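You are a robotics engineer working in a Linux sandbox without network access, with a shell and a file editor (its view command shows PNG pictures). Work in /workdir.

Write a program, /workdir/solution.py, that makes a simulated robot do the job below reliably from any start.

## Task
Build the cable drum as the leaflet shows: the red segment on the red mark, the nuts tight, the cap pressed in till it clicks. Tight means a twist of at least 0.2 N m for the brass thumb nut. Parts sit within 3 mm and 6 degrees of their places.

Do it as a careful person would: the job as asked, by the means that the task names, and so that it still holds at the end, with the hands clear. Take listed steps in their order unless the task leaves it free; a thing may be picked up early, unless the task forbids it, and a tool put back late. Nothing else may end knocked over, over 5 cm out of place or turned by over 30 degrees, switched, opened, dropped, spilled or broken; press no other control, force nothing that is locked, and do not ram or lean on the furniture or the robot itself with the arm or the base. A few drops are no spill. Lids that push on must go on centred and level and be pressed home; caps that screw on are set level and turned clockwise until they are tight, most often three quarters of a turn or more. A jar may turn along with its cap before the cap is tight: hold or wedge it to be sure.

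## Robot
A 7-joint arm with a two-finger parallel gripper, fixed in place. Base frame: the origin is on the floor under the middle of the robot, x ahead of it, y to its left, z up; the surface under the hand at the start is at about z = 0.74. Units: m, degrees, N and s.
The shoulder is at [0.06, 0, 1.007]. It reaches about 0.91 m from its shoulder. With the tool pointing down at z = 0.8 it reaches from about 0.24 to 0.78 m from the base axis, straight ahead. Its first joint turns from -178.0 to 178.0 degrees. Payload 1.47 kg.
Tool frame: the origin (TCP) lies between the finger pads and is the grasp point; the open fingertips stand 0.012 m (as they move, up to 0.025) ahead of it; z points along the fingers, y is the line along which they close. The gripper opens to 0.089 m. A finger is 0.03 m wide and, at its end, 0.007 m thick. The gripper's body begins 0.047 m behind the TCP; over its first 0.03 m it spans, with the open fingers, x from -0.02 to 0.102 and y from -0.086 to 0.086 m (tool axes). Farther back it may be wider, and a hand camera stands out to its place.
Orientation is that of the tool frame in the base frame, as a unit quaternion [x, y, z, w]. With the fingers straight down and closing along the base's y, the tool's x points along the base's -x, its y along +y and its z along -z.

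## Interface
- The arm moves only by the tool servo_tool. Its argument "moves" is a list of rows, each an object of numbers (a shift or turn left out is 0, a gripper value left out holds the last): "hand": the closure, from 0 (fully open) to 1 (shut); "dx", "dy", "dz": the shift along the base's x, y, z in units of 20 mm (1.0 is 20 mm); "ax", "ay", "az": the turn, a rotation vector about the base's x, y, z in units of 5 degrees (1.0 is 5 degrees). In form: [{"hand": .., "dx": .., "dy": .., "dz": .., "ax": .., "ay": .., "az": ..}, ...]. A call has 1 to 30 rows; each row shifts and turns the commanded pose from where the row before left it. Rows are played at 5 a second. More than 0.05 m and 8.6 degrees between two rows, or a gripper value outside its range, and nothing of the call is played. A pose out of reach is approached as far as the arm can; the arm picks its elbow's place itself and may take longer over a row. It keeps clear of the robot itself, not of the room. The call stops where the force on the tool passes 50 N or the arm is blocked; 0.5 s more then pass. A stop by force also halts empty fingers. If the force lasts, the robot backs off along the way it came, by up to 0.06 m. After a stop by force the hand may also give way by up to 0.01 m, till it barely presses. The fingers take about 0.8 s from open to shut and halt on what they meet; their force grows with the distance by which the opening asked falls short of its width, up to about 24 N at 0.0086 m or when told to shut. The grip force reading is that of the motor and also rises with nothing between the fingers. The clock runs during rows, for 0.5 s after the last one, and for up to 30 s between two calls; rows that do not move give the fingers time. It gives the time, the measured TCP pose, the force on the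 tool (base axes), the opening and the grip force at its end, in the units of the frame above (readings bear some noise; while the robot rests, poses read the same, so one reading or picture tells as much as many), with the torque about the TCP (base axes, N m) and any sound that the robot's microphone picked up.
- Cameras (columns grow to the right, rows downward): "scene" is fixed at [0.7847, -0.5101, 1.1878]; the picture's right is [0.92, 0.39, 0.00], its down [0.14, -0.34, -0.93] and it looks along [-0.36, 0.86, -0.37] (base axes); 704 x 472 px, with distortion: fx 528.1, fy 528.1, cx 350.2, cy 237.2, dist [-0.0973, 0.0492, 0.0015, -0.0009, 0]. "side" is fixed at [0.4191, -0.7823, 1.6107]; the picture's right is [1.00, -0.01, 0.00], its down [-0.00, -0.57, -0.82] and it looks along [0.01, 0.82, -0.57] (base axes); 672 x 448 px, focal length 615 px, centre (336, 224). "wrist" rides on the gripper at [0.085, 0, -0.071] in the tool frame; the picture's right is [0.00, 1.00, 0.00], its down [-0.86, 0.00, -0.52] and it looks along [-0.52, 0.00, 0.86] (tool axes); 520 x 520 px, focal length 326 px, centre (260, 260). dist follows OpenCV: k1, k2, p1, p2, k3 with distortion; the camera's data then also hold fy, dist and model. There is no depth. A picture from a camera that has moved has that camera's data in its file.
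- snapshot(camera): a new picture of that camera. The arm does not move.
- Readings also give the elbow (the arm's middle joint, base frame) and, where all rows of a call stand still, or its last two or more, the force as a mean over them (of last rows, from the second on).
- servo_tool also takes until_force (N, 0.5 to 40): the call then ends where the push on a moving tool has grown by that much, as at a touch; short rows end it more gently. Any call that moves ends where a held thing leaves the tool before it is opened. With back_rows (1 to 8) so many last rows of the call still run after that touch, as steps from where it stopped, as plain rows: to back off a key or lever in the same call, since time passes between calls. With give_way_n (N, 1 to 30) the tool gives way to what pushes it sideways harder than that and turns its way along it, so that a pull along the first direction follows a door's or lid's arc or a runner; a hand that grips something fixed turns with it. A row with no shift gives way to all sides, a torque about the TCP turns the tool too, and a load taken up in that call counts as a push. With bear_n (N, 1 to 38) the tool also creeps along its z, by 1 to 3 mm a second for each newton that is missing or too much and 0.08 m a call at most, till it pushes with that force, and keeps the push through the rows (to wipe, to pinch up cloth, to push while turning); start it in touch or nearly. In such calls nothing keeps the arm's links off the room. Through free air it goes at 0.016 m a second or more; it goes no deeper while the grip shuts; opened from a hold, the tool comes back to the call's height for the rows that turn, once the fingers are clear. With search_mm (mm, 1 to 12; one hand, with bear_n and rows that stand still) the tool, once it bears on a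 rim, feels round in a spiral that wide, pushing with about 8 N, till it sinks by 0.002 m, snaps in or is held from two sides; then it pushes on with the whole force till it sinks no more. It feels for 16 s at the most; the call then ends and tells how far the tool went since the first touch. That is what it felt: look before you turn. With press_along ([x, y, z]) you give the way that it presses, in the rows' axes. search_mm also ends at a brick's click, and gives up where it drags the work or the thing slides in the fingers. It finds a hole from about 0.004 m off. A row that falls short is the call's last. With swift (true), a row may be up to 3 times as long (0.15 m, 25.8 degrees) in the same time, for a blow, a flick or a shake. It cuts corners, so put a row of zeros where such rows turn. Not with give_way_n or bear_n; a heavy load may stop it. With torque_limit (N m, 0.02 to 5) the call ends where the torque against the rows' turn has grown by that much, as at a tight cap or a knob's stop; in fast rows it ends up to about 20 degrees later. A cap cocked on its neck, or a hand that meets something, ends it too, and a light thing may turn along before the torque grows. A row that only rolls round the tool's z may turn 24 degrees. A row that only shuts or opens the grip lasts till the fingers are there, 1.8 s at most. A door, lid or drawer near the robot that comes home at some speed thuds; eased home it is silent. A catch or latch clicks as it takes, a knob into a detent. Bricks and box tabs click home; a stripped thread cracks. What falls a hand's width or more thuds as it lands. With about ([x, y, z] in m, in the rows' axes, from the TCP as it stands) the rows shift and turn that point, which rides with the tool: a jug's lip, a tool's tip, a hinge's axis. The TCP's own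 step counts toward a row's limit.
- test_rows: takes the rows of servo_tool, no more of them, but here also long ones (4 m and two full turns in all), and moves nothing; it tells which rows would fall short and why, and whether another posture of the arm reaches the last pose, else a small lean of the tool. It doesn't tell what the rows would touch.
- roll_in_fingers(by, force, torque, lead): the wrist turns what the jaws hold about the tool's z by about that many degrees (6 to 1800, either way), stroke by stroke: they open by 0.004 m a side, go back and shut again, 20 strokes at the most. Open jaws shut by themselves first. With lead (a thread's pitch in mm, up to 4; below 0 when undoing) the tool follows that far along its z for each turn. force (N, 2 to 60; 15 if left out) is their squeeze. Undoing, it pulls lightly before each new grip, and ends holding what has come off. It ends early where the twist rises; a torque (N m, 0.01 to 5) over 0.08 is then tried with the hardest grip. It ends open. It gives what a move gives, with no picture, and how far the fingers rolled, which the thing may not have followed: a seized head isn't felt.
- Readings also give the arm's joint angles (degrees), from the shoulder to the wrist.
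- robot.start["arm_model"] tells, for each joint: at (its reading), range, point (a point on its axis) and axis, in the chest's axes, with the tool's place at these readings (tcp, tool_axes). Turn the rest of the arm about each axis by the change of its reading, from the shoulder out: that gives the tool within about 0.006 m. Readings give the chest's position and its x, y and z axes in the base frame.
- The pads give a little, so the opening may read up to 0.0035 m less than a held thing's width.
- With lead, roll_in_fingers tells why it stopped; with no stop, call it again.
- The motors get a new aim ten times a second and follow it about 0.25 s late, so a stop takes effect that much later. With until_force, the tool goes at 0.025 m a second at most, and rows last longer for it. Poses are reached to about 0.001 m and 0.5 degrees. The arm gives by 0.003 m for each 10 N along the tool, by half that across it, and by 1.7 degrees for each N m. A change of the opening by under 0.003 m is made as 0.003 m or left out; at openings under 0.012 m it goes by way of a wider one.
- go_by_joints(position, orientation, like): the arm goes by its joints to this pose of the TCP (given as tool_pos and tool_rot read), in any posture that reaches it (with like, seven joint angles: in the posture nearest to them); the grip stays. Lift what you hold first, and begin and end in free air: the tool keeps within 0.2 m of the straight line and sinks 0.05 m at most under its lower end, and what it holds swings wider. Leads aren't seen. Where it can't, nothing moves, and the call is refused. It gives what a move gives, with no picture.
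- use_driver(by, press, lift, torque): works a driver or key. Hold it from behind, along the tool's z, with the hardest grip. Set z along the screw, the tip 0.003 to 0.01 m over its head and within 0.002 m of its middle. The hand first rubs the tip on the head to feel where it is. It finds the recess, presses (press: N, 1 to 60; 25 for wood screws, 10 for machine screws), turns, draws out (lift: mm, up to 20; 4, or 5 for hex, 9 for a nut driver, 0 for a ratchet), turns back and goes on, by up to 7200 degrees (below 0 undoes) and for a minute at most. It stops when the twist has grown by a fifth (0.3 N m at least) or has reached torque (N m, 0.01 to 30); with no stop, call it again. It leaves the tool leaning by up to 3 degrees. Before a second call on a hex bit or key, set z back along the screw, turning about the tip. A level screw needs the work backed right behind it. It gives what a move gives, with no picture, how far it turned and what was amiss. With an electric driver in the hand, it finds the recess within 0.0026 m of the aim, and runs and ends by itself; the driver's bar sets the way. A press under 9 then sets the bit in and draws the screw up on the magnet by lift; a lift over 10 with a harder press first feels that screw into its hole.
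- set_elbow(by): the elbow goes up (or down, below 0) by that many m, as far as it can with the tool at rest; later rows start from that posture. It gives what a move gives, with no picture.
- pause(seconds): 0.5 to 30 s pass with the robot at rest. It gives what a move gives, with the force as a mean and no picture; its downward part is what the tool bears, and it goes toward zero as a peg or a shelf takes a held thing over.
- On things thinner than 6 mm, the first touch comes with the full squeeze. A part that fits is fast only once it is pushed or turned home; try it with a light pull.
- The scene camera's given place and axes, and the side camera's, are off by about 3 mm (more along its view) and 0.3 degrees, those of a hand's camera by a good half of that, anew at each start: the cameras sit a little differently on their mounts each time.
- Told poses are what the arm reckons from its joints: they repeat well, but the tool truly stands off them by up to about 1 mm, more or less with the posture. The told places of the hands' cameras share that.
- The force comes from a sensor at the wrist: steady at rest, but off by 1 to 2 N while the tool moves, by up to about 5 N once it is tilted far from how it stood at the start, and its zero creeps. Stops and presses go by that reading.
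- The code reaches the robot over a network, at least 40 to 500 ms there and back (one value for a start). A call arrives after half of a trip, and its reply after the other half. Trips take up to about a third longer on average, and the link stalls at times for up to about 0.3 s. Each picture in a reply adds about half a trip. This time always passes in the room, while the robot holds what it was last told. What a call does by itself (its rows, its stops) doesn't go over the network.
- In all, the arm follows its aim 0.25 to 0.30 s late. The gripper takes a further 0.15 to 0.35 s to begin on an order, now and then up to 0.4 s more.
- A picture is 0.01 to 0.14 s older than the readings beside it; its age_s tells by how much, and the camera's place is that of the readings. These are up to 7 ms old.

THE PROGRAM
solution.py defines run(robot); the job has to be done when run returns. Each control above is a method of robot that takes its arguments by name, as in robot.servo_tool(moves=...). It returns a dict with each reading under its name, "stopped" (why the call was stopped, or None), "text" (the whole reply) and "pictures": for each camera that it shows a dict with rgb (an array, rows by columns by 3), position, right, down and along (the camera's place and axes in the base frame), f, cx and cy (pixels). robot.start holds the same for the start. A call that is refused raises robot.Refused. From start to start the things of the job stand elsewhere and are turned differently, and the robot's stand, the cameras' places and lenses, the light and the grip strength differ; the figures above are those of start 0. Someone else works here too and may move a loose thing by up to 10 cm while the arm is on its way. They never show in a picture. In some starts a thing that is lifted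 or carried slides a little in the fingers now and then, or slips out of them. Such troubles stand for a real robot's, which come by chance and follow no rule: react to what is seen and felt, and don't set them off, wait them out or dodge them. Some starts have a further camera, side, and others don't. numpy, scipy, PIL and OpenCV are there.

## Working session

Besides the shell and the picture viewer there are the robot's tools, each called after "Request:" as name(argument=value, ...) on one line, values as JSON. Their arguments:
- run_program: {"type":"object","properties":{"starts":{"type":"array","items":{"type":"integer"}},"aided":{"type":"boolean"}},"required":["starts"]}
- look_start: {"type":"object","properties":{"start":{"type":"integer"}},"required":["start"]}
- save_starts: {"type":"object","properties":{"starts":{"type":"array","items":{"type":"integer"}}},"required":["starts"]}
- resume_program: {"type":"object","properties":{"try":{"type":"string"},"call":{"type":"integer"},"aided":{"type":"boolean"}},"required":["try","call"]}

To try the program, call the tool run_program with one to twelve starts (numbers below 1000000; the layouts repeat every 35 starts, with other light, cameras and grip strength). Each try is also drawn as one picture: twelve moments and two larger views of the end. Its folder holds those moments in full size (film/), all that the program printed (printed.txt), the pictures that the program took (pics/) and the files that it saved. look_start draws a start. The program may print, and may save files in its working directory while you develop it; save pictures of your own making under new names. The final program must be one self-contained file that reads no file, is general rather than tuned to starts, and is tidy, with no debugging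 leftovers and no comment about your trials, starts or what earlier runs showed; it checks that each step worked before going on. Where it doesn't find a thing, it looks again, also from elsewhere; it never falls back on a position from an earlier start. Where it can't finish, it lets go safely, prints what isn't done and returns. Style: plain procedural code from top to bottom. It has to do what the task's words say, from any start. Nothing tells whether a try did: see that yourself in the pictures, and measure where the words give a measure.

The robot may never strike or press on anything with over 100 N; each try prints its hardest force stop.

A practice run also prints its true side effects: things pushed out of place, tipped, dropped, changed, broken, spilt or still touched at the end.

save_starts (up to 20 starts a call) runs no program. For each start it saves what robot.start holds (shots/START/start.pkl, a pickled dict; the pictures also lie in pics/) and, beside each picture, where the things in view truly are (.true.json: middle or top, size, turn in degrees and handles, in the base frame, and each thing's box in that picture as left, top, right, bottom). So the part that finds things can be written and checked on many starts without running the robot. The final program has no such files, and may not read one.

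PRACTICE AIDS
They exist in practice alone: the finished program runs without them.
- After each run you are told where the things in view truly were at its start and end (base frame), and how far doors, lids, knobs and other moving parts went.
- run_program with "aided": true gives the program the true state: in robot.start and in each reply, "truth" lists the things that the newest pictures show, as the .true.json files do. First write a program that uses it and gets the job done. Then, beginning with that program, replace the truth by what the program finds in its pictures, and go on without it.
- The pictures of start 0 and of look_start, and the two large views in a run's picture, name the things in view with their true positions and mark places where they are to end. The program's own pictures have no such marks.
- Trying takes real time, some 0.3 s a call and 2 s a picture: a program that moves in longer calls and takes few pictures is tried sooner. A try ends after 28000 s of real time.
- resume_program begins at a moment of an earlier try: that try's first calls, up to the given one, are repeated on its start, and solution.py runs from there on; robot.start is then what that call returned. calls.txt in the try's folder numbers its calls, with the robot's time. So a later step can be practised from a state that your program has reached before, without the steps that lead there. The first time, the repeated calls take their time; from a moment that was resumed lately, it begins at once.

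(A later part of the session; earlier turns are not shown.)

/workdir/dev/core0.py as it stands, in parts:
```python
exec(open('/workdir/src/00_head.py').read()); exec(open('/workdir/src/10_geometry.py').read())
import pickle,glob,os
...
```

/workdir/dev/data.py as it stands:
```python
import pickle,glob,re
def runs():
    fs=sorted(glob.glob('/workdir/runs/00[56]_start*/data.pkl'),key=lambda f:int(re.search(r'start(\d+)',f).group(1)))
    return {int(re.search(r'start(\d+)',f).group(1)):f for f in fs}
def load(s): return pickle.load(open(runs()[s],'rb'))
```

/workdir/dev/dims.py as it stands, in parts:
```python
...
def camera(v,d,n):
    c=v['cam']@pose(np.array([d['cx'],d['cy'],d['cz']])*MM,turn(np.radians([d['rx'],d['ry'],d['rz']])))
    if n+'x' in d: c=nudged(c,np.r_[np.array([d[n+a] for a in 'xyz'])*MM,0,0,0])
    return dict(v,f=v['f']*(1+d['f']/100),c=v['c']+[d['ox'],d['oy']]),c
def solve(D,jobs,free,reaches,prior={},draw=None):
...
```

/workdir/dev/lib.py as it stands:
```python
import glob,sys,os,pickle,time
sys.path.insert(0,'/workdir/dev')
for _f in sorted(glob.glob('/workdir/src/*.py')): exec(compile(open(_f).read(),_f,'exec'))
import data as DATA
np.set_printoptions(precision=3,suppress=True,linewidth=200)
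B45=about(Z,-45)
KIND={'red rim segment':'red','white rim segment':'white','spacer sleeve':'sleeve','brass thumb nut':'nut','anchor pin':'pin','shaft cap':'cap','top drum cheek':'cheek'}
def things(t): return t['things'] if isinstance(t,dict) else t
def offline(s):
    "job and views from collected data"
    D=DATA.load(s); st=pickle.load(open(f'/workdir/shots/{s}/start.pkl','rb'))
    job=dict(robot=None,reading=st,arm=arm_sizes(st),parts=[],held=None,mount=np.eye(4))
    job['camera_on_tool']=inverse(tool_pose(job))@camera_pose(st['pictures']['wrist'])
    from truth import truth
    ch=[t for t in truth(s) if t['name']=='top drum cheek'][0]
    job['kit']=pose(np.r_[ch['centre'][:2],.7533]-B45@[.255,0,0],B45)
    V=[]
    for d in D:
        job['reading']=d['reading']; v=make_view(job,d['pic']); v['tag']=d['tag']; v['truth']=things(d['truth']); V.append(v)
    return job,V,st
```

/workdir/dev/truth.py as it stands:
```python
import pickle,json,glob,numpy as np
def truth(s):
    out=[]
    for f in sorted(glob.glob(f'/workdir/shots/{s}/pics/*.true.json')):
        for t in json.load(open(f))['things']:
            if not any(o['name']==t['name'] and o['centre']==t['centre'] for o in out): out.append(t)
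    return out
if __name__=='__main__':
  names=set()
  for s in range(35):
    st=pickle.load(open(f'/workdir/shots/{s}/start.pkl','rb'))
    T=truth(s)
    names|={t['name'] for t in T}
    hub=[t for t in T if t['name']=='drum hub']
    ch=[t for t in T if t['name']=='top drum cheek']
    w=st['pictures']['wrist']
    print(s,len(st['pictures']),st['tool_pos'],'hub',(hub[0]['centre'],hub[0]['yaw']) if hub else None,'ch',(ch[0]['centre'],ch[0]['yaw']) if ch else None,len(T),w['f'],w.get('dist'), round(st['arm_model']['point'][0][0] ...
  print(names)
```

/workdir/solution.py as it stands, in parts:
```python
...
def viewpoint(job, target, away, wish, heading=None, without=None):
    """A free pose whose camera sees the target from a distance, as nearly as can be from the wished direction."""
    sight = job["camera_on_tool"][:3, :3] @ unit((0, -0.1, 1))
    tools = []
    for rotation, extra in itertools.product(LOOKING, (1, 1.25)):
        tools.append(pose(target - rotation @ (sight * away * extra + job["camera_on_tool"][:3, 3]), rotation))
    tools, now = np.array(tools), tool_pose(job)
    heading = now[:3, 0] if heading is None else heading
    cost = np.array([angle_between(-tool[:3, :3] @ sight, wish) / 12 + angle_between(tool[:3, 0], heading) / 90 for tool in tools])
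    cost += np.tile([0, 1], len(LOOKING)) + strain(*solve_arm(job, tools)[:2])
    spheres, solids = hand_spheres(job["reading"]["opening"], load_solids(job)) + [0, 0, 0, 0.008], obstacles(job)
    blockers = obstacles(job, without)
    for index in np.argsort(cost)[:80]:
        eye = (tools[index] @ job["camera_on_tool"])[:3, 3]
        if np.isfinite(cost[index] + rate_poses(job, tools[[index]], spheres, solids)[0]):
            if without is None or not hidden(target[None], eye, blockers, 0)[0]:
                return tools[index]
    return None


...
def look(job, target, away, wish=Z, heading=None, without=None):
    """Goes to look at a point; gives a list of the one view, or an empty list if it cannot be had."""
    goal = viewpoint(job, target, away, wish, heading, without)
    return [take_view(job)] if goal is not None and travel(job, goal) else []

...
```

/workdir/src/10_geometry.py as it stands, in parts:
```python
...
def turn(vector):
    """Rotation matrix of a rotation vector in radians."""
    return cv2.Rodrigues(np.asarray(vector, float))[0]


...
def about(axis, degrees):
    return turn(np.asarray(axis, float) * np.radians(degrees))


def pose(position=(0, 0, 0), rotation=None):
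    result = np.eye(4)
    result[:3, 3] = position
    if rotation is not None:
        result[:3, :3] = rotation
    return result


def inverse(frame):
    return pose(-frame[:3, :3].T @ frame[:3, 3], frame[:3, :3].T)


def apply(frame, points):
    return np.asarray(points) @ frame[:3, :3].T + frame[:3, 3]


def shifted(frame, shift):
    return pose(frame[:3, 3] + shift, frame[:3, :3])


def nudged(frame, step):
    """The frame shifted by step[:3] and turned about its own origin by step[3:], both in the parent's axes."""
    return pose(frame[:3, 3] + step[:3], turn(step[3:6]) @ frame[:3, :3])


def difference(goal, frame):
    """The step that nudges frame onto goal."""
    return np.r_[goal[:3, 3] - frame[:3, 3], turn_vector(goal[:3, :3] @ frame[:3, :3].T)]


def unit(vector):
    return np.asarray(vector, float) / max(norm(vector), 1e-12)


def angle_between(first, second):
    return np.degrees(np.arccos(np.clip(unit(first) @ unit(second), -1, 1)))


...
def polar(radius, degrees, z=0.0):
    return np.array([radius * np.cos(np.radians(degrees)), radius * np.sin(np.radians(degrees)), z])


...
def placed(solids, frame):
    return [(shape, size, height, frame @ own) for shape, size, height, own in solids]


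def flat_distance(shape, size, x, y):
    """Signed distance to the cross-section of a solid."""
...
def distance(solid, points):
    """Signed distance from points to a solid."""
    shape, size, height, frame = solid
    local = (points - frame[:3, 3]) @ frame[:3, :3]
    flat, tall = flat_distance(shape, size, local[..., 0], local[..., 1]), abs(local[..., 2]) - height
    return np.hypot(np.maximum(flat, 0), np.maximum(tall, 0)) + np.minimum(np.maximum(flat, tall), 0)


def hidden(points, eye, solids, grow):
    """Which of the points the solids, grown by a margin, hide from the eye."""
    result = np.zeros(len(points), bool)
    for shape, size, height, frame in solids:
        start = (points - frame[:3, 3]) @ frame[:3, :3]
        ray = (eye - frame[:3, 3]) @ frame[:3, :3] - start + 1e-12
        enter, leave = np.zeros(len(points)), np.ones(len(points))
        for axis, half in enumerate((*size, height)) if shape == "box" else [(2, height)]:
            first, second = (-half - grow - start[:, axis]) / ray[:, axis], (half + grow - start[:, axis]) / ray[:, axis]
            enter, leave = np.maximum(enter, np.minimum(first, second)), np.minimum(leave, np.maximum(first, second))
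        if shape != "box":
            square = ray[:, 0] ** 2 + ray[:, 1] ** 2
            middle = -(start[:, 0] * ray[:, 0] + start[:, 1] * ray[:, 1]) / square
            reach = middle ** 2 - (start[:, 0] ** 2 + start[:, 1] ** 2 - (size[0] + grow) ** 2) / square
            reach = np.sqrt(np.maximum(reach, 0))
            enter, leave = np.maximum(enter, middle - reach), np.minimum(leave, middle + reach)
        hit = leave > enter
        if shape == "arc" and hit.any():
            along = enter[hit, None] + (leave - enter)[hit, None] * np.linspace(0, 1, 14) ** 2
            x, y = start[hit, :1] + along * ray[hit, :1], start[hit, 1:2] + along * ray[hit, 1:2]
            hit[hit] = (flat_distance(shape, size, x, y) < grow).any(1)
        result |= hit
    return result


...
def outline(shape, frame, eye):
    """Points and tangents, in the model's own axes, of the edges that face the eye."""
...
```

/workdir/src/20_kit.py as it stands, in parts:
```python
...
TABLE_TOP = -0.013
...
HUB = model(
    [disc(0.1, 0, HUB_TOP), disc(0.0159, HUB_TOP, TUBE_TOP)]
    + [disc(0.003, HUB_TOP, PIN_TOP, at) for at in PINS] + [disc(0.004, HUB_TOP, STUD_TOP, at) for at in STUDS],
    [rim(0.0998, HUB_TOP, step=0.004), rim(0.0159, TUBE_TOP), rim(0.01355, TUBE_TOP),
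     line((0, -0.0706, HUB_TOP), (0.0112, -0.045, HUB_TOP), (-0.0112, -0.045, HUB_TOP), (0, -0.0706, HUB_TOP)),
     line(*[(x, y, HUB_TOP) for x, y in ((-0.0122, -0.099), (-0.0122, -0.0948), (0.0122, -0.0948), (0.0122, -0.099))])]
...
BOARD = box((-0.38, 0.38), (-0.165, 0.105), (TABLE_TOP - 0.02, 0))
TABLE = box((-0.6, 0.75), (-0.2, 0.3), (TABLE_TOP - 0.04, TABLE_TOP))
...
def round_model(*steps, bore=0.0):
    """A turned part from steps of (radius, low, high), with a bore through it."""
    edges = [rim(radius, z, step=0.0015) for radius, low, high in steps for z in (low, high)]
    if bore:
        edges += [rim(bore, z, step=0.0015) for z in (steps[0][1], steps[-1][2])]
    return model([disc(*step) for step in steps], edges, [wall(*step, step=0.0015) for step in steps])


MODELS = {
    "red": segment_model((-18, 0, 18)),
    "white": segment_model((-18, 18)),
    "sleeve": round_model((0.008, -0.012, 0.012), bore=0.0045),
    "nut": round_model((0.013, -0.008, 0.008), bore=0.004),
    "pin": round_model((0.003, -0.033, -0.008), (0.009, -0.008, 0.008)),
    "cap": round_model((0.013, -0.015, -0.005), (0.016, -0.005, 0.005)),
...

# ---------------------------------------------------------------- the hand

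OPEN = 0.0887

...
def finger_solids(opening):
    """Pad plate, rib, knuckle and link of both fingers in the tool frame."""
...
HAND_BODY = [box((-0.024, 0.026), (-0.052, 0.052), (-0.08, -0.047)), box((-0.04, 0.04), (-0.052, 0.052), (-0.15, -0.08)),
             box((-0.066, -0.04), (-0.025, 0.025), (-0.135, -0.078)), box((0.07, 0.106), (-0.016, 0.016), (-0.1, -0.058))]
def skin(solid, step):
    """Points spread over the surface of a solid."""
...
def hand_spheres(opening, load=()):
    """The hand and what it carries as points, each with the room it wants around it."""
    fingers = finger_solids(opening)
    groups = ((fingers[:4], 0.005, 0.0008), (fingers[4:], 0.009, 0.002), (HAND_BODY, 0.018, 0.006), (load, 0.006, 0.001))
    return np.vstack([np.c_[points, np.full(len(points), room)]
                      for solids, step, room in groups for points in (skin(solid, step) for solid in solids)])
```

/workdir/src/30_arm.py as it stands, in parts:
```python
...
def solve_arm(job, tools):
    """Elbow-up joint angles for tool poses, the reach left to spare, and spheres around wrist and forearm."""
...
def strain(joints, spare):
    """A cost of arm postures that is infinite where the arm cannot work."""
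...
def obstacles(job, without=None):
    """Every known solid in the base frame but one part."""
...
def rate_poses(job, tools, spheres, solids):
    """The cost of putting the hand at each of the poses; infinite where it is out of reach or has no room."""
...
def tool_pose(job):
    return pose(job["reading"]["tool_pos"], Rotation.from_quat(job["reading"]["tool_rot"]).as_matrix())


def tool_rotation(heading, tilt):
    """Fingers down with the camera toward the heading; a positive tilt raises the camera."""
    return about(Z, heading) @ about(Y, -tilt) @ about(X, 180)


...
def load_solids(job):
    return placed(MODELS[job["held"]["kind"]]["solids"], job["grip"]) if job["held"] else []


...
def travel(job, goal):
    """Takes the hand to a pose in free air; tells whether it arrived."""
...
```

View /workdir/view/a.png

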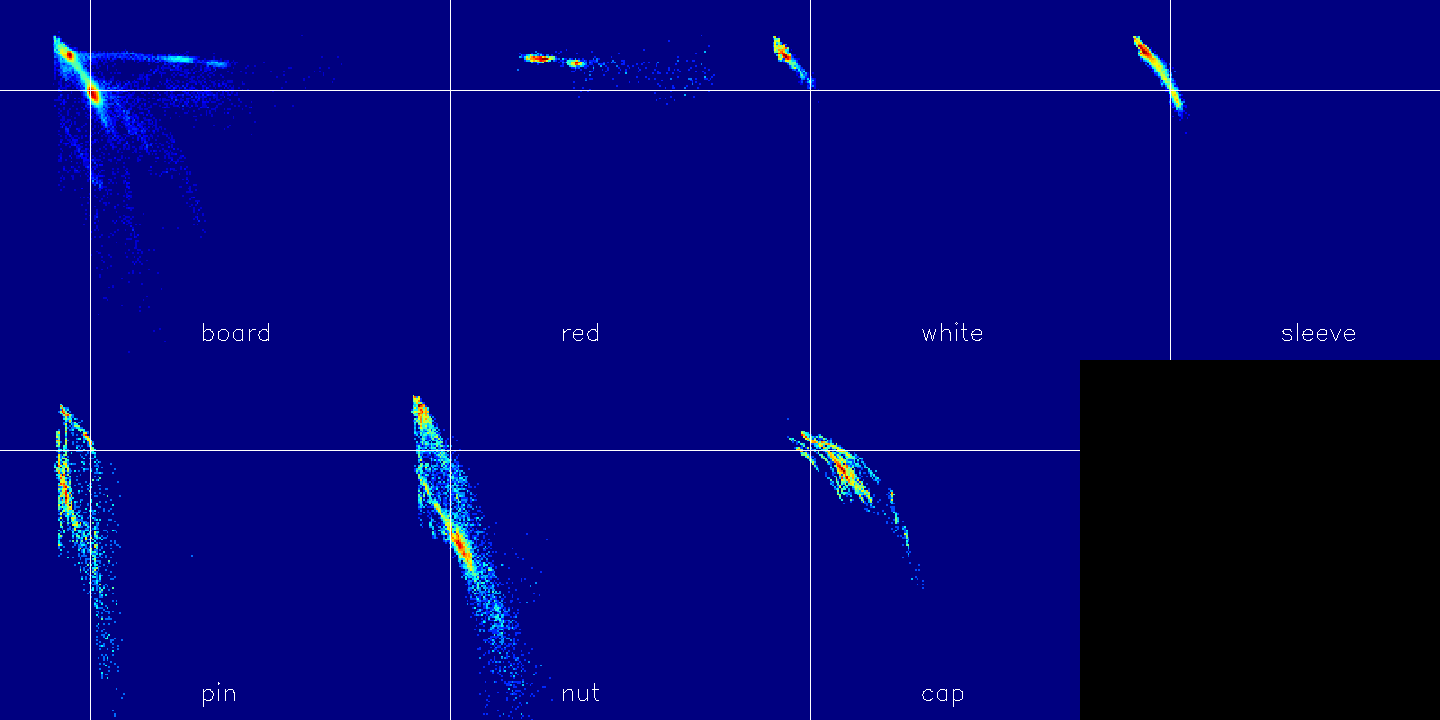

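```bash
cd /workdir
cat > src/40_seeing.py <<'E'


# ---------------------------------------------------------------- pictures

def camera_pose(picture):
    axes = Rotation.from_matrix(np.c_[picture["right"], picture["down"], picture["along"]]).as_matrix()
    return pose(picture["position"], axes)


def make_view(job, picture, on_wrist=True):
    """A picture made ready for measuring: its camera, the hand in it, and maps of its edges and colours."""
    image, centre = picture["rgb"].astype(np.float32), np.array([picture["cx"], picture["cy"]]) - 0.5
    if picture.get("dist") is not None:
        matrix = np.array([[picture["f"], 0, centre[0]], [0, picture.get("fy", picture["f"]), centre[1]], [0, 0, 1]])
        square = matrix.copy()
        square[1, 1] = picture["f"]
        image = cv2.undistort(image, matrix, np.array(picture["dist"], float), None, square)
    levels = np.log(cv2.GaussianBlur(image, (0, 0), 0.8) + 20)
    dx, dy = (cv2.Sobel(levels, cv2.CV_32F, *order, scale=0.125) for order in ((1, 0), (0, 1)))
    power = (dx * dx + dy * dy).mean(2)
    grain = np.dstack([(dx * dx - dy * dy).mean(2), 2 * (dx * dy).mean(2)]) / (power + 0.04 ** 2)[..., None]
    smooth = cv2.GaussianBlur(image, (0, 0), 1)
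    tool = tool_pose(job)
    return {"image": image, "grain": grain, "glare": np.clip((smooth.max(2) - 235) / 15, 0, 1), "tints": {},
            "chroma": np.log(smooth[..., ::2] + 4) - np.log(smooth[..., 1:2] + 4), "focal": picture["f"], "centre": centre,
            "told": camera_pose(picture), "camera": camera_pose(picture) @ (job["mount"] if on_wrist else np.eye(4)),
            "tool": tool, "hand": placed(finger_solids(job["reading"]["opening"]) + HAND_BODY[:1], tool)}


def take_view(job):
    return make_view(job, job["robot"].snapshot(camera="wrist")["pictures"]["wrist"])


def project(view, points):
    local = (points - view["camera"][:3, 3]) @ view["camera"][:3, :3]
    return local[..., :2] / np.maximum(local[..., 2:], 1e-3) * view["focal"] + view["centre"]


def sample(image, pixels):
    """Values of an image at a two-dimensional array of pixels; zero outside it."""
    return cv2.remap(image, pixels.astype(np.float32), None, cv2.INTER_LINEAR)


def in_sight(view, points, blockers):
    """Which points lie in the picture with neither the hand nor any of the solids before them."""
    pixels, eye = project(view, points), view["camera"][:3, 3]
    inside = (pixels > 4).all(1) & (pixels < np.array(view["image"].shape[1::-1]) - 5).all(1)
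    inside[inside] = ~hidden(points[inside], eye, view["hand"], 0.0012) & ~hidden(points[inside], eye, blockers, -0.001)
    return inside


def tint(job, view, kind):
    """How much each pixel has the colour of a kind of part, judged against the colour of the wood."""
    hue = HUES[kind]
    if hue not in view["tints"]:
        red, blue = np.moveaxis(view["chroma"] - job["wood"], -1, 0)
        off = (np.degrees(np.arctan2(blue, red)) - hue + 180) % 360 - 180
        match = np.clip(np.hypot(red, blue) / 0.1 - 0.6, 0, 1) * np.exp(-(off / 32) ** 4)
        view["tints"][hue] = np.maximum(match, 0.7 * view["glare"]).astype(np.float32)
    return view["tints"][hue]


def measure_wood(job, views):
    spots = apply(job["kit"], np.mgrid[-0.37:0.37:0.005, -0.16:0.1:0.005, 0:1].reshape(3, -1).T)
    colours = [sample(view["chroma"], project(view, spots[in_sight(view, spots, obstacles(job))])[:, None]) for view in views]
    job["wood"] = np.median(np.vstack([colour for colour in colours if colour is not None]), (0, 1))


def edge_agreement(view, grain, points, tangents):
    """How well the picture shows edges that run along the tangents at the points."""
    pixels = project(view, points)
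    x, y = np.moveaxis(project(view, points + tangents * 1e-4) - pixels, -1, 0)
    found = sample(grain, pixels)
    return (found[..., 0] * (y * y - x * x) - found[..., 1] * 2 * x * y) / (x * x + y * y + 1e-9)


# ---------------------------------------------------------------- fitting models to pictures

def seen_edges(view, shape, frame, blockers):
    points, tangents = outline(shape, frame, view["camera"][:3, 3])
    points, tangents = apply(frame, points), tangents @ frame[:3, :3].T
    keep = in_sight(view, points, blockers)
    return points[keep], tangents[keep]


def match_edges(view, shape, frame, blockers, reach):
    """For each edge sample in sight: its miss in pixels, a weight, the point, and the miss's gradient in space."""
    points, tangents = seen_edges(view, shape, frame, blockers)
    if not len(points):
        return np.zeros(0), np.zeros(0), points, points
    pixels = project(view, points)
    along = project(view, points + tangents * 1e-4) - pixels
    along /= norm(along, axis=1, keepdims=True) + 1e-12
    normals, steps = along[:, ::-1] * [1, -1], np.arange(-reach - 1.5, reach + 1.6, 0.5)
    profile = sum(sample(view["image"], (pixels + side * along)[:, None] + steps[:, None] * normals[:, None]) for side in (-1, 0, 1)) / 3
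    slope = profile[:, 4:] + profile[:, 3:-1] - profile[:, 1:-3] - profile[:, :-4]
    slope = np.sqrt((slope ** 2).mean(2)) / (profile.mean((1, 2))[:, None] + 30)
    middle, steps, rows = slope[:, 1:-1], steps[3:-3], np.arange(len(points))
    peaks = middle * ((middle >= slope[:, :-2]) & (middle > slope[:, 2:]))
    best = (np.minimum(peaks, 0.5 + 0.1 * peaks) * np.exp(-0.5 * (steps / reach) ** 2)).argmax(1)
    before, top, after = (slope[rows, best + k] for k in range(3))
    misses = steps[best] + np.clip(0.25 * (before - after) / np.minimum(before - 2 * top + after, -1e-6), -0.5, 0.5)
    gradients = np.stack([((project(view, points + axis * 1e-5) - pixels) * normals).sum(1) for axis in (X, Y, Z)], 1) / 1e-5
    return misses, np.clip(peaks[rows, best] / 0.3 - 0.15, 0, 1), points, gradients


def robust_step(misses, weights, rates, stiffness, pull, reach):
    """The step that best explains the misses, held by springs toward a given step."""
    step = np.zeros(rates.shape[1])
    for scale in (reach, reach / 2, reach / 3, reach / 4):
        trust = weights / (1 + ((misses - rates @ step) / scale) ** 2)
        step = np.linalg.solve(rates.T @ (rates * trust[:, None]) + np.diag(stiffness), rates.T @ (trust * misses) + stiffness * pull)
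    return step


def fit(views, shape, frame, blockers, reaches=(5, 3, 2, 2), slack=(0.005, 0.005, 0.005, 0.3, 0.3, 0.3)):
    """Moves a model's pose onto the edges in the views; slack is how far it may be off, by shift and by turn."""
    guess = frame
    for reach in reaches:
        misses, weights, points, gradients = map(np.concatenate, zip(*(match_edges(view, shape, frame, blockers, reach) for view in views)))
        rates = np.c_[gradients, np.cross(points - frame[:3, 3], gradients)]
        frame = nudged(frame, robust_step(misses, weights, rates, 4 / np.square(slack), difference(guess, frame), reach))
    return frame


def edge_quality(views, shape, frame, blockers):
    """The share of a model's edges in sight that the views confirm."""
    total, count = 0, 20
    for view in views:
        points, tangents = seen_edges(view, shape, frame, blockers)
        if len(points):
            total, count = total + edge_agreement(view, view["grain"], points[:, None], tangents[:, None]).sum(), count + len(points)
    return total / count


def calibrate(job, views):
    """Finds the hub's pose and the way the wrist camera sits on its mount from views of the hub."""
    stiffness = 4 / np.square([0.02, 0.02, 0.01, 2e-5, 2e-5, 0.1] + [0.004] * 3 + [0.01] * 3 + [0.0001] * 3 * len(views))
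    offsets = np.zeros((len(views), 3))
    for reach in (12, 9, 7, 5, 4, 3, 2, 2):
        blocks = []
        for index, view in enumerate(views):
            view["camera"] = camera = shifted(view["told"] @ job["mount"], offsets[index])
            misses, weights, points, gradients = match_edges(view, HUB, job["kit"], [], reach)
            blocks.append(np.c_[misses, weights, gradients, np.cross(points - job["kit"][:3, 3], gradients), -gradients @ camera[:3, :3],
                                np.cross(gradients, points - camera[:3, 3]) @ camera[:3, :3], np.kron(np.eye(len(views))[index], -gradients)])
        table, pull = np.vstack(blocks), np.r_[np.zeros(6), difference(np.eye(4), job["mount"]), -offsets.ravel()]
        step = robust_step(table[:, 0], table[:, 1], table[:, 2:], stiffness, pull, reach)
        job["kit"], job["mount"] = nudged(job["kit"], step[:6]), job["mount"] @ nudged(np.eye(4), step[6:12])
        offsets += step[12:].reshape(-1, 3)
    quality = edge_quality(views, HUB, job["kit"], [])
    for view in views:
        view["camera"] = view["told"] @ job["mount"]
    return quality


# ---------------------------------------------------------------- looking

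LOOKING = [tool_rotation(heading, tilt) for heading in range(0, 360, 15) for tilt in (-10, 0, 12, 25, 38, 50, 60)]


def viewpoint(job, target, away, wish, heading=None, without=None):
    """A free pose whose camera sees the target from a distance, as nearly as can be from the wished direction."""
    sight = job["camera_on_tool"][:3, :3] @ unit((0, -0.1, 1))
    tools = []
    for rotation, extra in itertools.product(LOOKING, (1, 1.25)):
        tools.append(pose(target - rotation @ (sight * away * extra + job["camera_on_tool"][:3, 3]), rotation))
    tools, now = np.array(tools), tool_pose(job)
    heading = now[:3, 0] if heading is None else heading
    cost = np.array([angle_between(-tool[:3, :3] @ sight, wish) / 12 + angle_between(tool[:3, 0], heading) / 90 for tool in tools])
    cost += np.tile([0, 1], len(LOOKING)) + strain(*solve_arm(job, tools)[:2])
    spheres, solids = hand_spheres(job["reading"]["opening"], load_solids(job)) + [0, 0, 0, 0.008], obstacles(job)
    blockers = obstacles(job, without)
    for index in np.argsort(cost)[:80]:
        eye = (tools[index] @ job["camera_on_tool"])[:3, 3]
        if np.isfinite(cost[index] + rate_poses(job, tools[[index]], spheres, solids)[0]):
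            if without is None or not hidden(target[None], eye, blockers, 0)[0]:
                return tools[index]
    return None


def look(job, target, away, wish=Z, heading=None, without=None):
    """Goes to look at a point; gives a list of the one view, or an empty list if it cannot be had."""
    goal = viewpoint(job, target, away, wish, heading, without)
    return [take_view(job)] if goal is not None and travel(job, goal) else []
E
python3 - <<'E'
import re
p='/workdir/src/10_geometry.py'; s=open(p).read()
s=s.replace('''    result = np.zeros(len(points), bool)
    for shape, size, height, frame in solids:
        start =''','''    result = np.zeros(len(points), bool)
    if not len(points):
        return result
    centre = points.mean(0)
    spread, sight = norm(points - centre, axis=1).max(), eye - centre
    for shape, size, height, frame in solids:
        offset = frame[:3, 3] - centre
        aside = offset - sight * min(max(offset @ sight / (sight @ sight), 0), 1)
        if (aside @ aside) ** 0.5 > spread + sum(size[:2]) + height + grow:
            continue
        start =''')
open(p,'w').write(s)
p='/workdir/src/20_kit.py'; s=open(p).read()
s=s.replace('''

# ---------------------------------------------------------------- the hand''','''HUES = {"red": 20, "white": 122, "sleeve": 122, "nut": -88, "pin": -108, "cap": -30, "cheek": 122}


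# ---------------------------------------------------------------- the hand''')
open(p,'w').write(s)
E
cat >> dev/lib.py <<'E'
def draw(view,items,margin=25,size=300,blockers=[]):
    "crop around the models, edges drawn"
    P=[project(view,seen_edges(view,sh,fr,blockers)[0]) for sh,fr in items]
    c=project(view,np.array([fr[:3,3] for _,fr in items])); A=np.vstack(P+[c]); mid=(A.min(0)+A.max(0))/2; half=(A.max(0)-A.min(0)).max()/2+margin; k=size/(2*half)
    M=np.array([[k,0,size/2-k*mid[0]],[0,k,size/2-k*mid[1]]]); im=cv2.warpAffine(view['image'][...,::-1].astype(np.uint8),M,(size,size),flags=cv2.INTER_CUBIC)
    for p in np.vstack(P): 
        q=np.round(M@[*p,1]).astype(int)
        if (q>0).all() and (q<size-1).all(): im[q[1]-(size>250):q[1]+1,q[0]-(size>250):q[0]+1]=(0,255,0)
    return im
def sheet(ims,cols,name='a'):
    ims=list(ims)
    while len(ims)%cols: ims.append(ims[0]*0)
    cv2.imwrite(f'/workdir/view/{name}.png',np.vstack([np.hstack(ims[k:k+cols]) for k in range(0,len(ims),cols)]))
E
python3 - <<'E'
exec(open('/workdir/dev/lib.py').read())
for s in DATA.runs():
    job,V,st=offline(s); K0=job['kit']; t=time.time()
    H=[v for v in V if v['tag']=='hub']
    q=calibrate(job,H)
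    d=difference(job['kit'],K0); m=difference(job['mount'],np.eye(4))
    print(s,round(q,2),(d[:3]*1e3).round(1),np.degrees(d[3:]).round(2),(m[:3]*1e3).round(1),np.degrees(m[3:]).round(2),round(time.time()-t,2))
E
```

```text
1 0.7 [-0.2  0.3 -1.2] [-0.    0.    0.16] [-0.9  0.5 -0.1] [0.05 0.11 0.1 ] 0.14
5 0.76 [-0.3 -0.3 -1.1] [-0.    0.   -0.02] [-1.7 -0.3 -3.6] [-0.06 -0.02 -0.14] 0.13
7 0.72 [-0.4 -0.4 -1. ] [-0.   -0.   -0.04] [-0.7 -1.6  7. ] [0.09 0.14 0.02] 0.13
11 0.76 [ 0.5 -0.2 -1.1] [-0.    0.    0.03] [ 0.3  0.6 -1.2] [-0.08 -0.05 -0.12] 0.14
17 0.7 [-0.3  1.4 -0.7] [0.   0.   0.09] [-0.4  0.9  2.1] [-0.12  0.3  -0.28] 0.13
18 0.75 [ 0.   0.1 -1. ] [-0.    0.   -0.06] [-1.7  0.6  0.5] [ 0.02 -0.03 -0.03] 0.13
19 0.77 [ 0.6 -0.1 -0.1] [ 0.   -0.   -0.08] [-1.1 -0.5  0.1] [-0.06  0.09 -0.13] 0.12
20 0.74 [ 0.6 -0.  -0.3] [-0.    0.   -0.25] [-1.3  2.5 -2.4] [-0.05 -0.05  0.15] 0.11
25 0.74 [ 0.2 -0.  -0.6] [-0.    0.   -0.08] [-1.6 -0.3  0.5] [ 0.14 -0.09  0.18] 0.13
27 0.73 [-0.2  0.1 -1. ] [-0.    0.   -0.17] [-2.1 -0.1  3. ] [-0.09 -0.02 -0.07] 0.13
30 0.71 [-0.3  0.2 -1. ] [-0.    0.   -0.19] [1.4 0.  0.6] [ 0.09 -0.07  0.39] 0.13
33 0.75 [ 0.3  0.2 -0.6] [-0.    0.    0.11] [-1.   0.3 -1.4] [0.07 0.09 0.01] 0.13
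34 0.72 [-0.  -0.4 -1.5] [-0.    0.    0.08] [-1.2  0.1  2.8] [-0.1  -0.    0.01] 0.13
```

```bash
cd /workdir && python3 - <<'E'
exec(open('/workdir/dev/lib.py').read())
seen=set(); ims=[]
for s in DATA.runs():
    job,V,st=offline(s); calibrate(job,[v for v in V if v['tag']=='hub'])
    for v in V:
        for t in v['truth']:
            k=(t['name'],tuple(t['size']))
            if t['tilt']==0 and t['name'] in KIND and 'segment' not in t['name'] and k not in seen: seen.add(k); print(t)
        if v['tag'].startswith('close') and ('pin' in v['tag'] or (s in(17,19,1) and 'nut' in v['tag']) or (s in (1,7) and 'sleeve' in v['tag'])):
            T=[t for t in v['truth'] if t['name']==v['tag'][6:]]
            t=min(T,key=lambda t:norm(project(v,np.array(t['centre']))-[260,227]))
            c=project(v,np.array(t['centre'])).round().astype(int); r=55 if 'pin' in v['tag'] else 42
            ims.append(cv2.resize(v['image'][c[1]-r:c[1]+r,c[0]-r:c[0]+r,::-1].astype(np.uint8),(250,250),interpolation=cv2.INTER_CUBIC))
print(len(ims)); sheet(ims[:30],6)
E
```

```text
{'name': 'top drum cheek', 'centre': [0.758, 0.206, 0.771], 'size': [0.2, 0.2, 0.02], 'yaw': -45.0, 'tilt': 0, 'foot_top_z': [0.761, 0.781]}
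{'name': 'spacer sleeve', 'centre': [0.366, 0.568, 0.766], 'size': [0.016, 0.016, 0.024], 'yaw': 17.0, 'tilt': 0, 'foot_top_z': [0.753, 0.778]}
{'name': 'anchor pin', 'centre': [0.717, 0.052, 0.776], 'size': [0.018, 0.018, 0.041], 'yaw': -45.0, 'tilt': 0, 'foot_top_z': [0.755, 0.796]}
{'name': 'brass thumb nut', 'centre': [0.569, 0.201, 0.761], 'size': [0.026, 0.026, 0.016], 'yaw': -45.0, 'tilt': 0, 'foot_top_z': [0.753, 0.769]}
{'name': 'shaft cap', 'centre': [0.663, 0.104, 0.763], 'size': [0.032, 0.032, 0.02], 'yaw': -45.0, 'tilt': 0, 'foot_top_z': [0.753, 0.773]}
22
```

View /workdir/view/a.png

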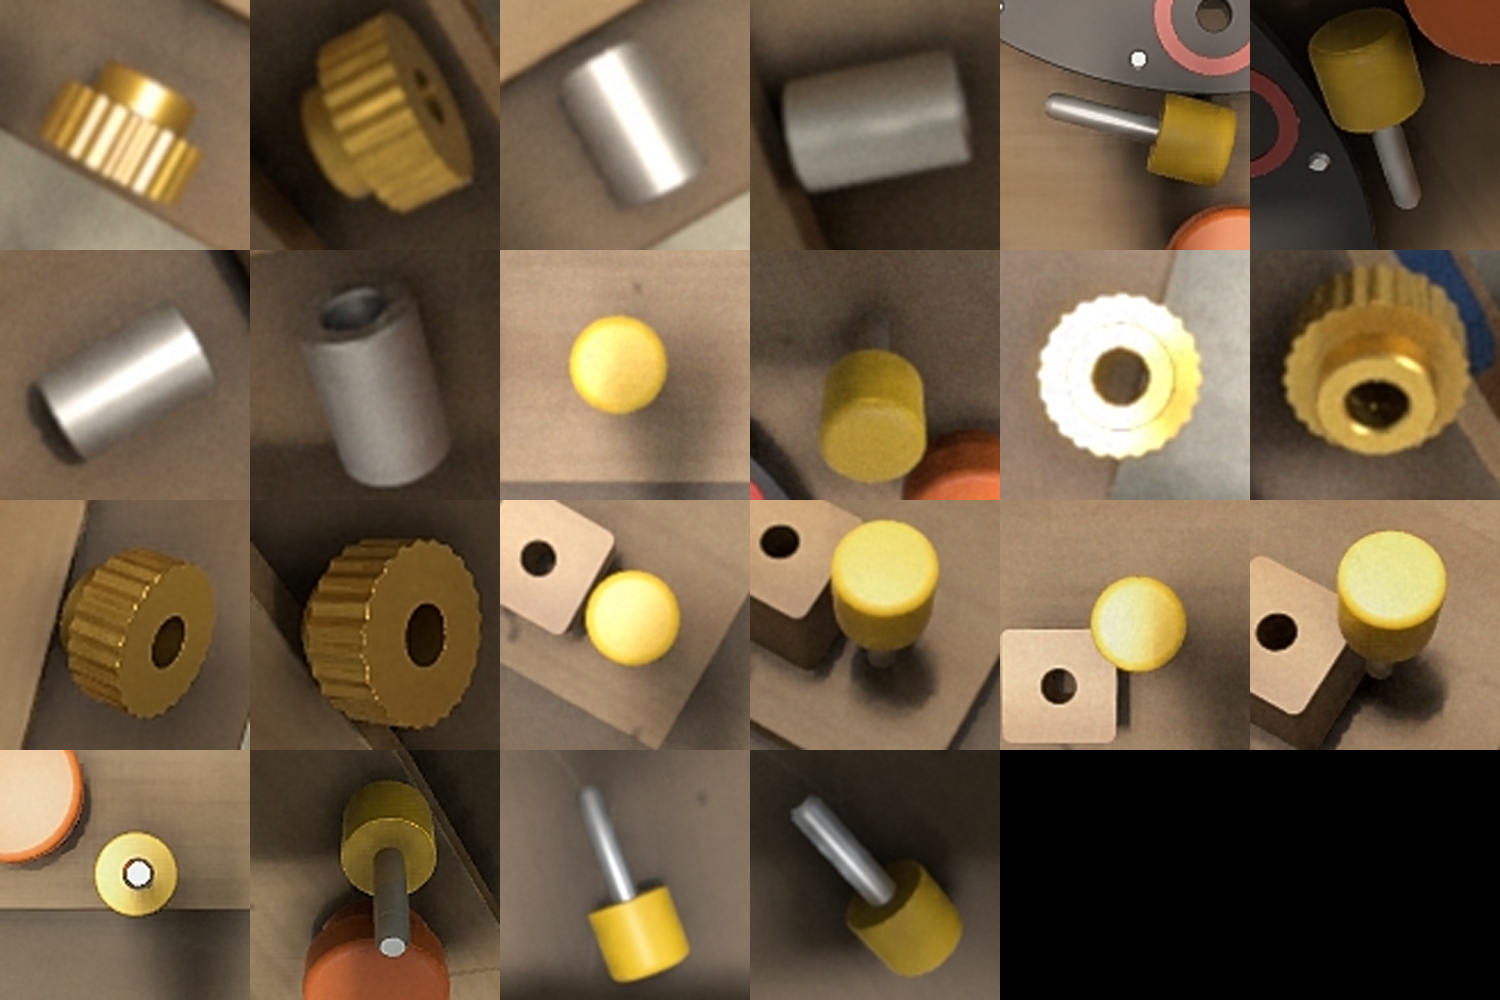

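```bash
cd /workdir && python3 - <<'E'
exec(open('/workdir/dev/lib.py').read())
from truth import truth
im=np.full((620,1400,3),255,np.uint8)
def px(u,v): return int(650+u),int(350-v)
cv2.rectangle(im,px(-380,105),px(380,-165),(0,0,0)); cv2.rectangle(im,px(-600,300),px(740,-200),(0,0,0)); cv2.circle(im,px(0,0),100,(0,0,0)); cv2.circle(im,px(255,0),100,(0,0,0)); cv2.rectangle(im,px(-212,117),px(212,260),(0,0,0))
col=dict(red=(0,0,255),white=(150,150,150),sleeve=(255,0,0),nut=(0,160,200),pin=(0,200,0),cap=(255,0,255),cheek=(0,0,0))
for s in range(35):
    T=truth(s); ch=[t for t in T if t['name']=='top drum cheek'][0]; K=pose(np.r_[ch['centre'][:2],.7533]-B45@[.255,0,0],B45)
    for t in T:
        if t['name'] in KIND:
            p=apply(inverse(K),t['centre'])*1e3; cv2.circle(im,px(*p[:2]),4,col[KIND[t['name']]],-1 if t['tilt']>40 else 1)
    r=apply(inverse(K),(0.06,0,0))*1e3; cv2.drawMarker(im,px(r[0],-260+(r[1]+400)/10),(0,0,0))
cv2.imwrite('view/a.png',im)
E
```

```text
(no output)
```

View /workdir/view/a.png

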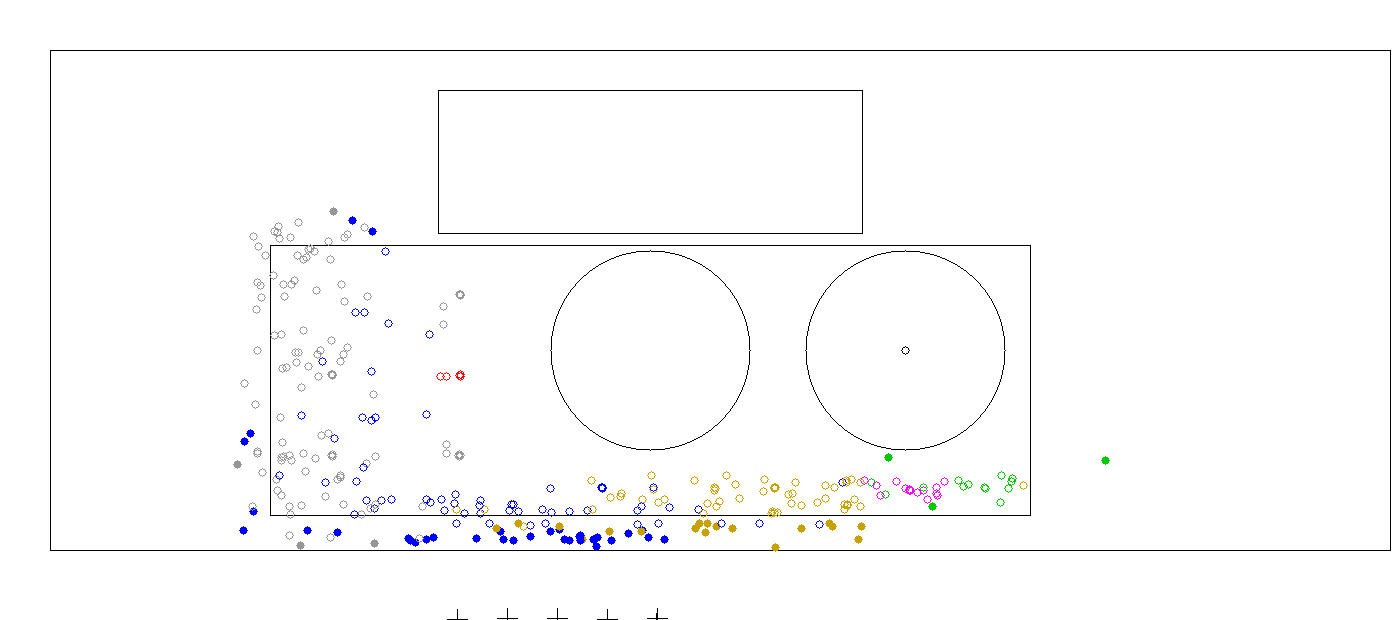

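```bash
cd /workdir && python3 - <<'E'
p='/workdir/src/20_kit.py'; s=open(p).read()
s=s.replace('''round_model((0.013, -0.008, 0.008), bore=0.004)''','''round_model((0.008, -0.008, -0.002), (0.0127, -0.002, 0.008), bore=0.004)''')
s=s.replace('''round_model((0.003, -0.033, -0.008), (0.009, -0.008, 0.008))''','''round_model((0.003, -0.0335, -0.0075), (0.009, -0.0075, 0.0075))''')
open(p,'w').write(s)
E
cat > src/50_finding.py <<'E'


# ---------------------------------------------------------------- finding parts

def ground_height(job, points):
    """The height of the table, the board or the disc that lies under each point."""
    discs = [solid for solid in obstacles(job) if solid[0] == "disc" and solid[1][0] > 0.09]
    heights = np.full(points.shape[:-1], job["kit"][2, 3] + TABLE_TOP)
    for shape, size, height, frame in placed([BOARD], job["kit"]) + discs:
        x, y = np.moveaxis((points[..., :2] - frame[:2, 3]) @ frame[:2, :2], -1, 0)
        heights = np.where(flat_distance(shape, size, x, y) < 0, np.maximum(heights, frame[2, 3] + height), heights)
    return heights


def attitudes(kind, bearing=None):
    """The ways a part may lie; for a segment, those whose length is near a bearing."""
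    if kind in SEGMENTS:
        tilts = [np.eye(3), *(about(X, angle) for angle in (-90, -22, 22, 90)), about(Y, -14), about(Y, 14)]
        yaws = range(0, 360, 10) if bearing is None else [bearing + half + step for half in (0, 180) for step in range(-21, 22, 7)]
        return [about(Z, yaw) @ tilt for yaw in yaws for tilt in tilts]
    rings = ((0, 1), (22, 8), (45, 12), (68, 18), (90, 24), (112, 18), (135, 12), (158, 8), (180, 1))
    return [about(Z, 360 * k / count) @ about(X, tilt) for tilt, count in rings[:5 if kind == "sleeve" else 9] for k in range(count)]


def body_points(kind):
    """Points within the coloured body of a part."""
    shape, size, height, frame = MODELS[kind]["solids"][-1]
    inner = (size[0] - 0.002, size[1] + 0.002, size[2] - 0.03) if shape == "arc" else (size[0] - 0.0015,)
    return skin((shape, inner, height - 0.0015, frame), 0.009 if shape == "arc" else 0.005)


def quality(job, views, kind, frame, blockers):
    """How well the views bear out a part at a pose, by its edges and its colour, from 0 to 1."""
    body, colour, count = apply(frame, body_points(kind)), 0, 1
    for view in views:
        points = body[in_sight(view, body, view.get("fixed", []))]
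        if len(points):
            colour, count = colour + sample(tint(job, view, kind), project(view, points[:, None])).sum(), count + len(points)
    return edge_quality(views, MODELS[kind], frame, blockers) * min(0.3 + colour / count, 1)


def search_part(job, views, kind, near, spread, rotations, blockers):
    """Tries a part at rest in many ways around a point, and fits the best; gives (quality, pose)."""
    shape, body, trials = MODELS[kind], body_points(kind), []
    grid = np.mgrid[-1:1:11j, -1:1:11j, 0:1].reshape(3, -1).T * spread + near
    blur = [0.35 * spread / 5 * view["focal"] / norm(near - view["camera"][:3, 3]) + 0.7 for view in views]
    grains = [cv2.GaussianBlur(view["grain"], (0, 0), sigma) * (0.5 + 0.45 * sigma) for view, sigma in zip(views, blur)]
    floor = np.mgrid[-0.08:0.0801:0.001, -0.08:0.0801:0.001, 0:1][..., 0].T + near
    floor = ground_height(job, floor).astype(np.float32)
    for rotation in rotations:
        hull = shape["edges"][::3, :3] @ rotation.T
        places = grid.copy()
        places[:, 2] = (sample(floor, ((grid - near)[:, None, :2] + hull[:, :2] + 0.08) / 0.001) - hull[:, 2]).max(1)
        scores = 0
        for view, grain in zip(views, grains):
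            points, tangents = outline(shape, pose(places[60], rotation), view["camera"][:3, 3])
            scores += edge_agreement(view, grain, places[:, None] + points[::2] @ rotation.T, tangents[::2] @ rotation.T).mean(1)
            scores += 0.5 * sample(tint(job, view, kind), project(view, places[:, None] + body @ rotation.T)).mean(1)
        trials.append((scores.max(), pose(places[scores.argmax()], rotation)))
    fits = [fit(views, shape, frame, blockers, (4, 3, 2)) for _, frame in sorted(trials, key=lambda trial: -trial[0])[:7]]
    best = max(fits, key=lambda frame: quality(job, views, kind, frame, blockers))
    best = fit(views, shape, best, blockers, (3, 2, 2))
    return quality(job, views, kind, best, blockers), best


CELL = 0.003
CELLS = np.mgrid[-0.6:0.7:CELL, -0.215:0.29:CELL, 0:1][..., 0].transpose(1, 2, 0)


def colour_map(job, views, kind):
    """For each cell of the table, how much the views agree that something of a part's colour stands on it."""
    cells = apply(job["kit"], CELLS).reshape(-1, 3)
    cells[:, 2] = ground_height(job, cells)
    table, solids, result = placed([TABLE], job["kit"])[0], obstacles(job), 0
    for height in (0.006, 0.02) + ((0.034,) if kind == "pin" else ()):
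        total, count = np.zeros(len(cells)), np.full(len(cells), 0.3)
        for view in views:
            eye, points = view["camera"][:3, 3], cells + Z * height
            behind = points + (points - eye) * (height / (eye[2] - points[:, 2:]))
            seen = in_sight(view, points, solids)
            if HUES[kind] == HUES["white"]:
                seen[seen] = ~hidden(behind[seen] - Z * 0.002, eye, [s for s in solids if s[0] != "box"], 0.002)
                seen[seen] = distance(table, behind[seen] * [1, 1, 0] + Z * table[3][2, 3]) < 0
            if seen.any():
                total[seen] += ndimage.map_coordinates(tint(job, view, kind), project(view, points[seen]).T[::-1], order=1)
                count[seen] += 1
        result = np.maximum(result, total / count)
    return result.reshape(CELLS.shape[:2]).astype(np.float32)


def likeliest_spot(kind, colours):
    """The cell and bearing where a colour map best shows a part's footprint, and how well."""
    x, y = np.mgrid[-18:19, -18:19] * CELL
    best = (0, None, None)
    for bearing in range(0, 180, 15) if kind in SEGMENTS else (0,):
        along, across = (x * vector[0] + y * vector[1] for vector in (polar(1, bearing), polar(1, bearing + 90)))
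        footprint = (abs(along) < 0.041) & (abs(across) < 0.014) if kind in SEGMENTS else np.hypot(x, y) < MODELS[kind]["solids"][-1][1][0]
        response = cv2.filter2D(colours, -1, (footprint / footprint.sum()).astype(np.float32))
        if response.max() > best[0]:
            best = (response.max(), CELLS[np.unravel_index(response.argmax(), response.shape)], bearing)
    return best


def views_of(views, point, blockers):
    """The nearest few views that show a point."""
    showing = [view for view in views if in_sight(view, point + 0.008 * np.array([X, -X, Y, -Y]), blockers).mean() > 0.7]
    return sorted(showing, key=lambda view: norm(project(view, point) - view["centre"] * (1, 0.8)))[:3]


def find_parts(job, views, kind, wanted):
    """Adds the best-fitting parts of a kind in the views to the known parts."""
    colours, found, blockers = colour_map(job, views, kind), [], obstacles(job)
    kit_bearing = np.degrees(np.arctan2(job["kit"][1, 0], job["kit"][0, 0]))
    for _ in range(wanted + 6):
        strength, cell, bearing = likeliest_spot(kind, colours)
        if strength < 0.12 or sum(score > GOOD_FIT for score, _ in found) >= wanted:
            break
        near = apply(job["kit"], cell)
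        near[2] = ground_height(job, near) + 0.012
        showing = views_of(views, near, blockers)
        score, frame = search_part(job, showing, kind, near, 0.012, attitudes(kind, bearing + kit_bearing), blockers) if showing else (0, None)
        colours[norm(CELLS - cell, axis=2) < 0.014] = 0
        if DEBUG: print(kind, round(strength, 2), (cell * 1e3).round(), len(showing), round(score, 2))
        if score > POOR_FIT and all(norm(frame[:3, 3] - other[:3, 3]) > 0.012 for _, other in found):
            found.append((score, frame))
            for solid in placed(MODELS[kind]["solids"], frame):
                colours[distance(solid, apply(job["kit"], CELLS) * [1, 1, 0] + Z * frame[2, 3]) < 0.006] = 0
    for score, frame in sorted(found, key=lambda entry: -entry[0])[:wanted]:
        job["parts"].append({"kind": kind, "pose": frame, "built": False, "score": score})


DEBUG = False
SEGMENTS = ("red", "white")
GOOD_FIT, POOR_FIT = 0.45, 0.2
COUNTS = {"red": 1, "white": 5, "cap": 1, "pin": 1, "nut": 3, "sleeve": 3}
E
cat > dev/t_find.py <<'E'
exec(open('/workdir/dev/lib.py').read())
from truth import truth
DEBUG='-d' in sys.argv
SS=[int(a) for a in sys.argv[1:] if a.isdigit()] or list(DATA.runs())
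def centre(p):
    return apply(p['pose'],{'red':(0,-.0045,0),'white':(0,-.0045,0),'pin':(0,0,-.013),'cap':(0,0,-.005)}.get(p['kind'],(0,0,0)))
ims=[]
for s in SS:
    job,V,st=offline(s); calibrate(job,[v for v in V if v['tag']=='hub']); t0=time.time()
    for v in V: v['camera']=v['told']@job['mount']
    S=[v for v in V if v['tag']=='survey']+V[:1]
    job['parts']=[dict(kind='cheek',pose=job['kit']@pose((.255,0,.013)))]
    measure_wood(job,S)
    for k,n in COUNTS.items(): find_parts(job,S,k,n)
    T=[t for v in S[::-1] for t in v['truth']]+truth(s); out=[]
    for p in job['parts'][1:]:
        c=centre(p); t=min([t for t in T if KIND.get(t['name'])==p['kind']],key=lambda t:norm(t['centre']-c))
        tilt=angle_between(p['pose'][:3,2],Z); e=norm(t['centre']-c-[0,0,.001])*1e3
        sym=p['kind'] in('red','white','sleeve'); et=abs(min(tilt,180-tilt)-min(t['tilt'],180-t['tilt'])) if sym else abs(tilt-t['tilt'])
        bad=e>3.5 or et>10
        out.append(f"{p['kind'][0]}{p['score']*100:.0f}"+(f"!(e{e:.0f} t{tilt:.0f}/{t['tilt']})" if bad else ''))
        if bad or p['score']<.3:
            for v in (views_of(S,p['pose'][:3,3],[])*2)[:2]: ims.append(draw(v,[(MODELS[p['kind']],p['pose'])],size=180,margin=14)); cv2.putText(ims[-1],f"{s}{p['kind']}",(2,14),0,.5,(0,255,255))
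    print(s,len(out),' '.join(out),f'{time.time()-t0:.0f}s',flush=True)
if ims: sheet(ims[:48],8)
E
python3 dev/t_find.py
```

```text
1 14 r72 w80 w77 w74 w72 w72 c67 p26!(e205 t160/0) n64 n30 n23!(e280 t22/90) s62 s44!(e204 t109/0) s41!(e167 t49/0) 10s
5 14 r80 w82 w80 w80 w78 w78 c74 p49 n81 n80 n46 s46!(e3 t101/90) s25!(e172 t23/90) s23!(e155 t25/90) 10s
7 14 r77 w82 w80 w78 w78 w76 c68 p23!(e276 t163/0) n79 n48 n33!(e8 t52/90) s45!(e234 t26/0) s43!(e215 t24/0) s43 11s
11 14 r79 w80 w78 w77 w77 w76 c73 p37!(e273 t23/0) n78 n55!(e381 t90/66) n46 s61 s48 s47!(e165 t25/90) 11s
17 14 r75 w80 w78 w78 w75 w75 c67 p63 n78 n70 n67 s70 s55!(e305 t74/0) s40!(e7 t80/90) 11s
18 14 r78 w81 w79 w77 w76 w61 c66 p33!(e495 t20/0) n80 n43 n20!(e248 t22/0) s40!(e277 t106/0) s39!(e253 t24/0) s35!(e281 t104/0) 12s
19 12 r79 w84 w80 w79 w79 w64 c73 p25!(e270 t164/0) n79 n79 n40!(e2 t26/55) s71 12s
20 14 r78 w77 w76 w75 w67 w49!(e71 t80/0) c71 p65!(e4 t10/0) n76 n66 n43 s76!(e5 t19/0) s71 s43!(e267 t70/0) 12s
25 14 r77 w83 w79 w78 w76 w46!(e157 t80/0) c68 p67 n77 n55 n46!(e436 t105/0) s50!(e322 t71/90) s49 s43!(e278 t48/90) 12s
27 13 r76 w81 w78 w77 w75 w74 c71 p73 n52 n51 n49 s53 s44!(e232 t26/0) 10s
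30 14 r72 w78 w75 w75 w71 w69 c66 p48 n77 n75 n57 s66!(e3 t13/0) s60!(e2 t10/0) s48!(e249 t69/0) 10s
33 14 r77 w79 w78 w76 w75 w75 c63 p38!(e466 t163/0) n78 n75 n20!(e264 t22/25) s52!(e313 t64/0) s49!(e243 t60/0) s47!(e381 t65/0) 11s
34 14 r76 w80 w78 w78 w76 w76 c68 p31!(e520 t38/0) n78 n59 n45!(e2 t27/55) s50!(e304 t69/90) s48 s46 13s
```

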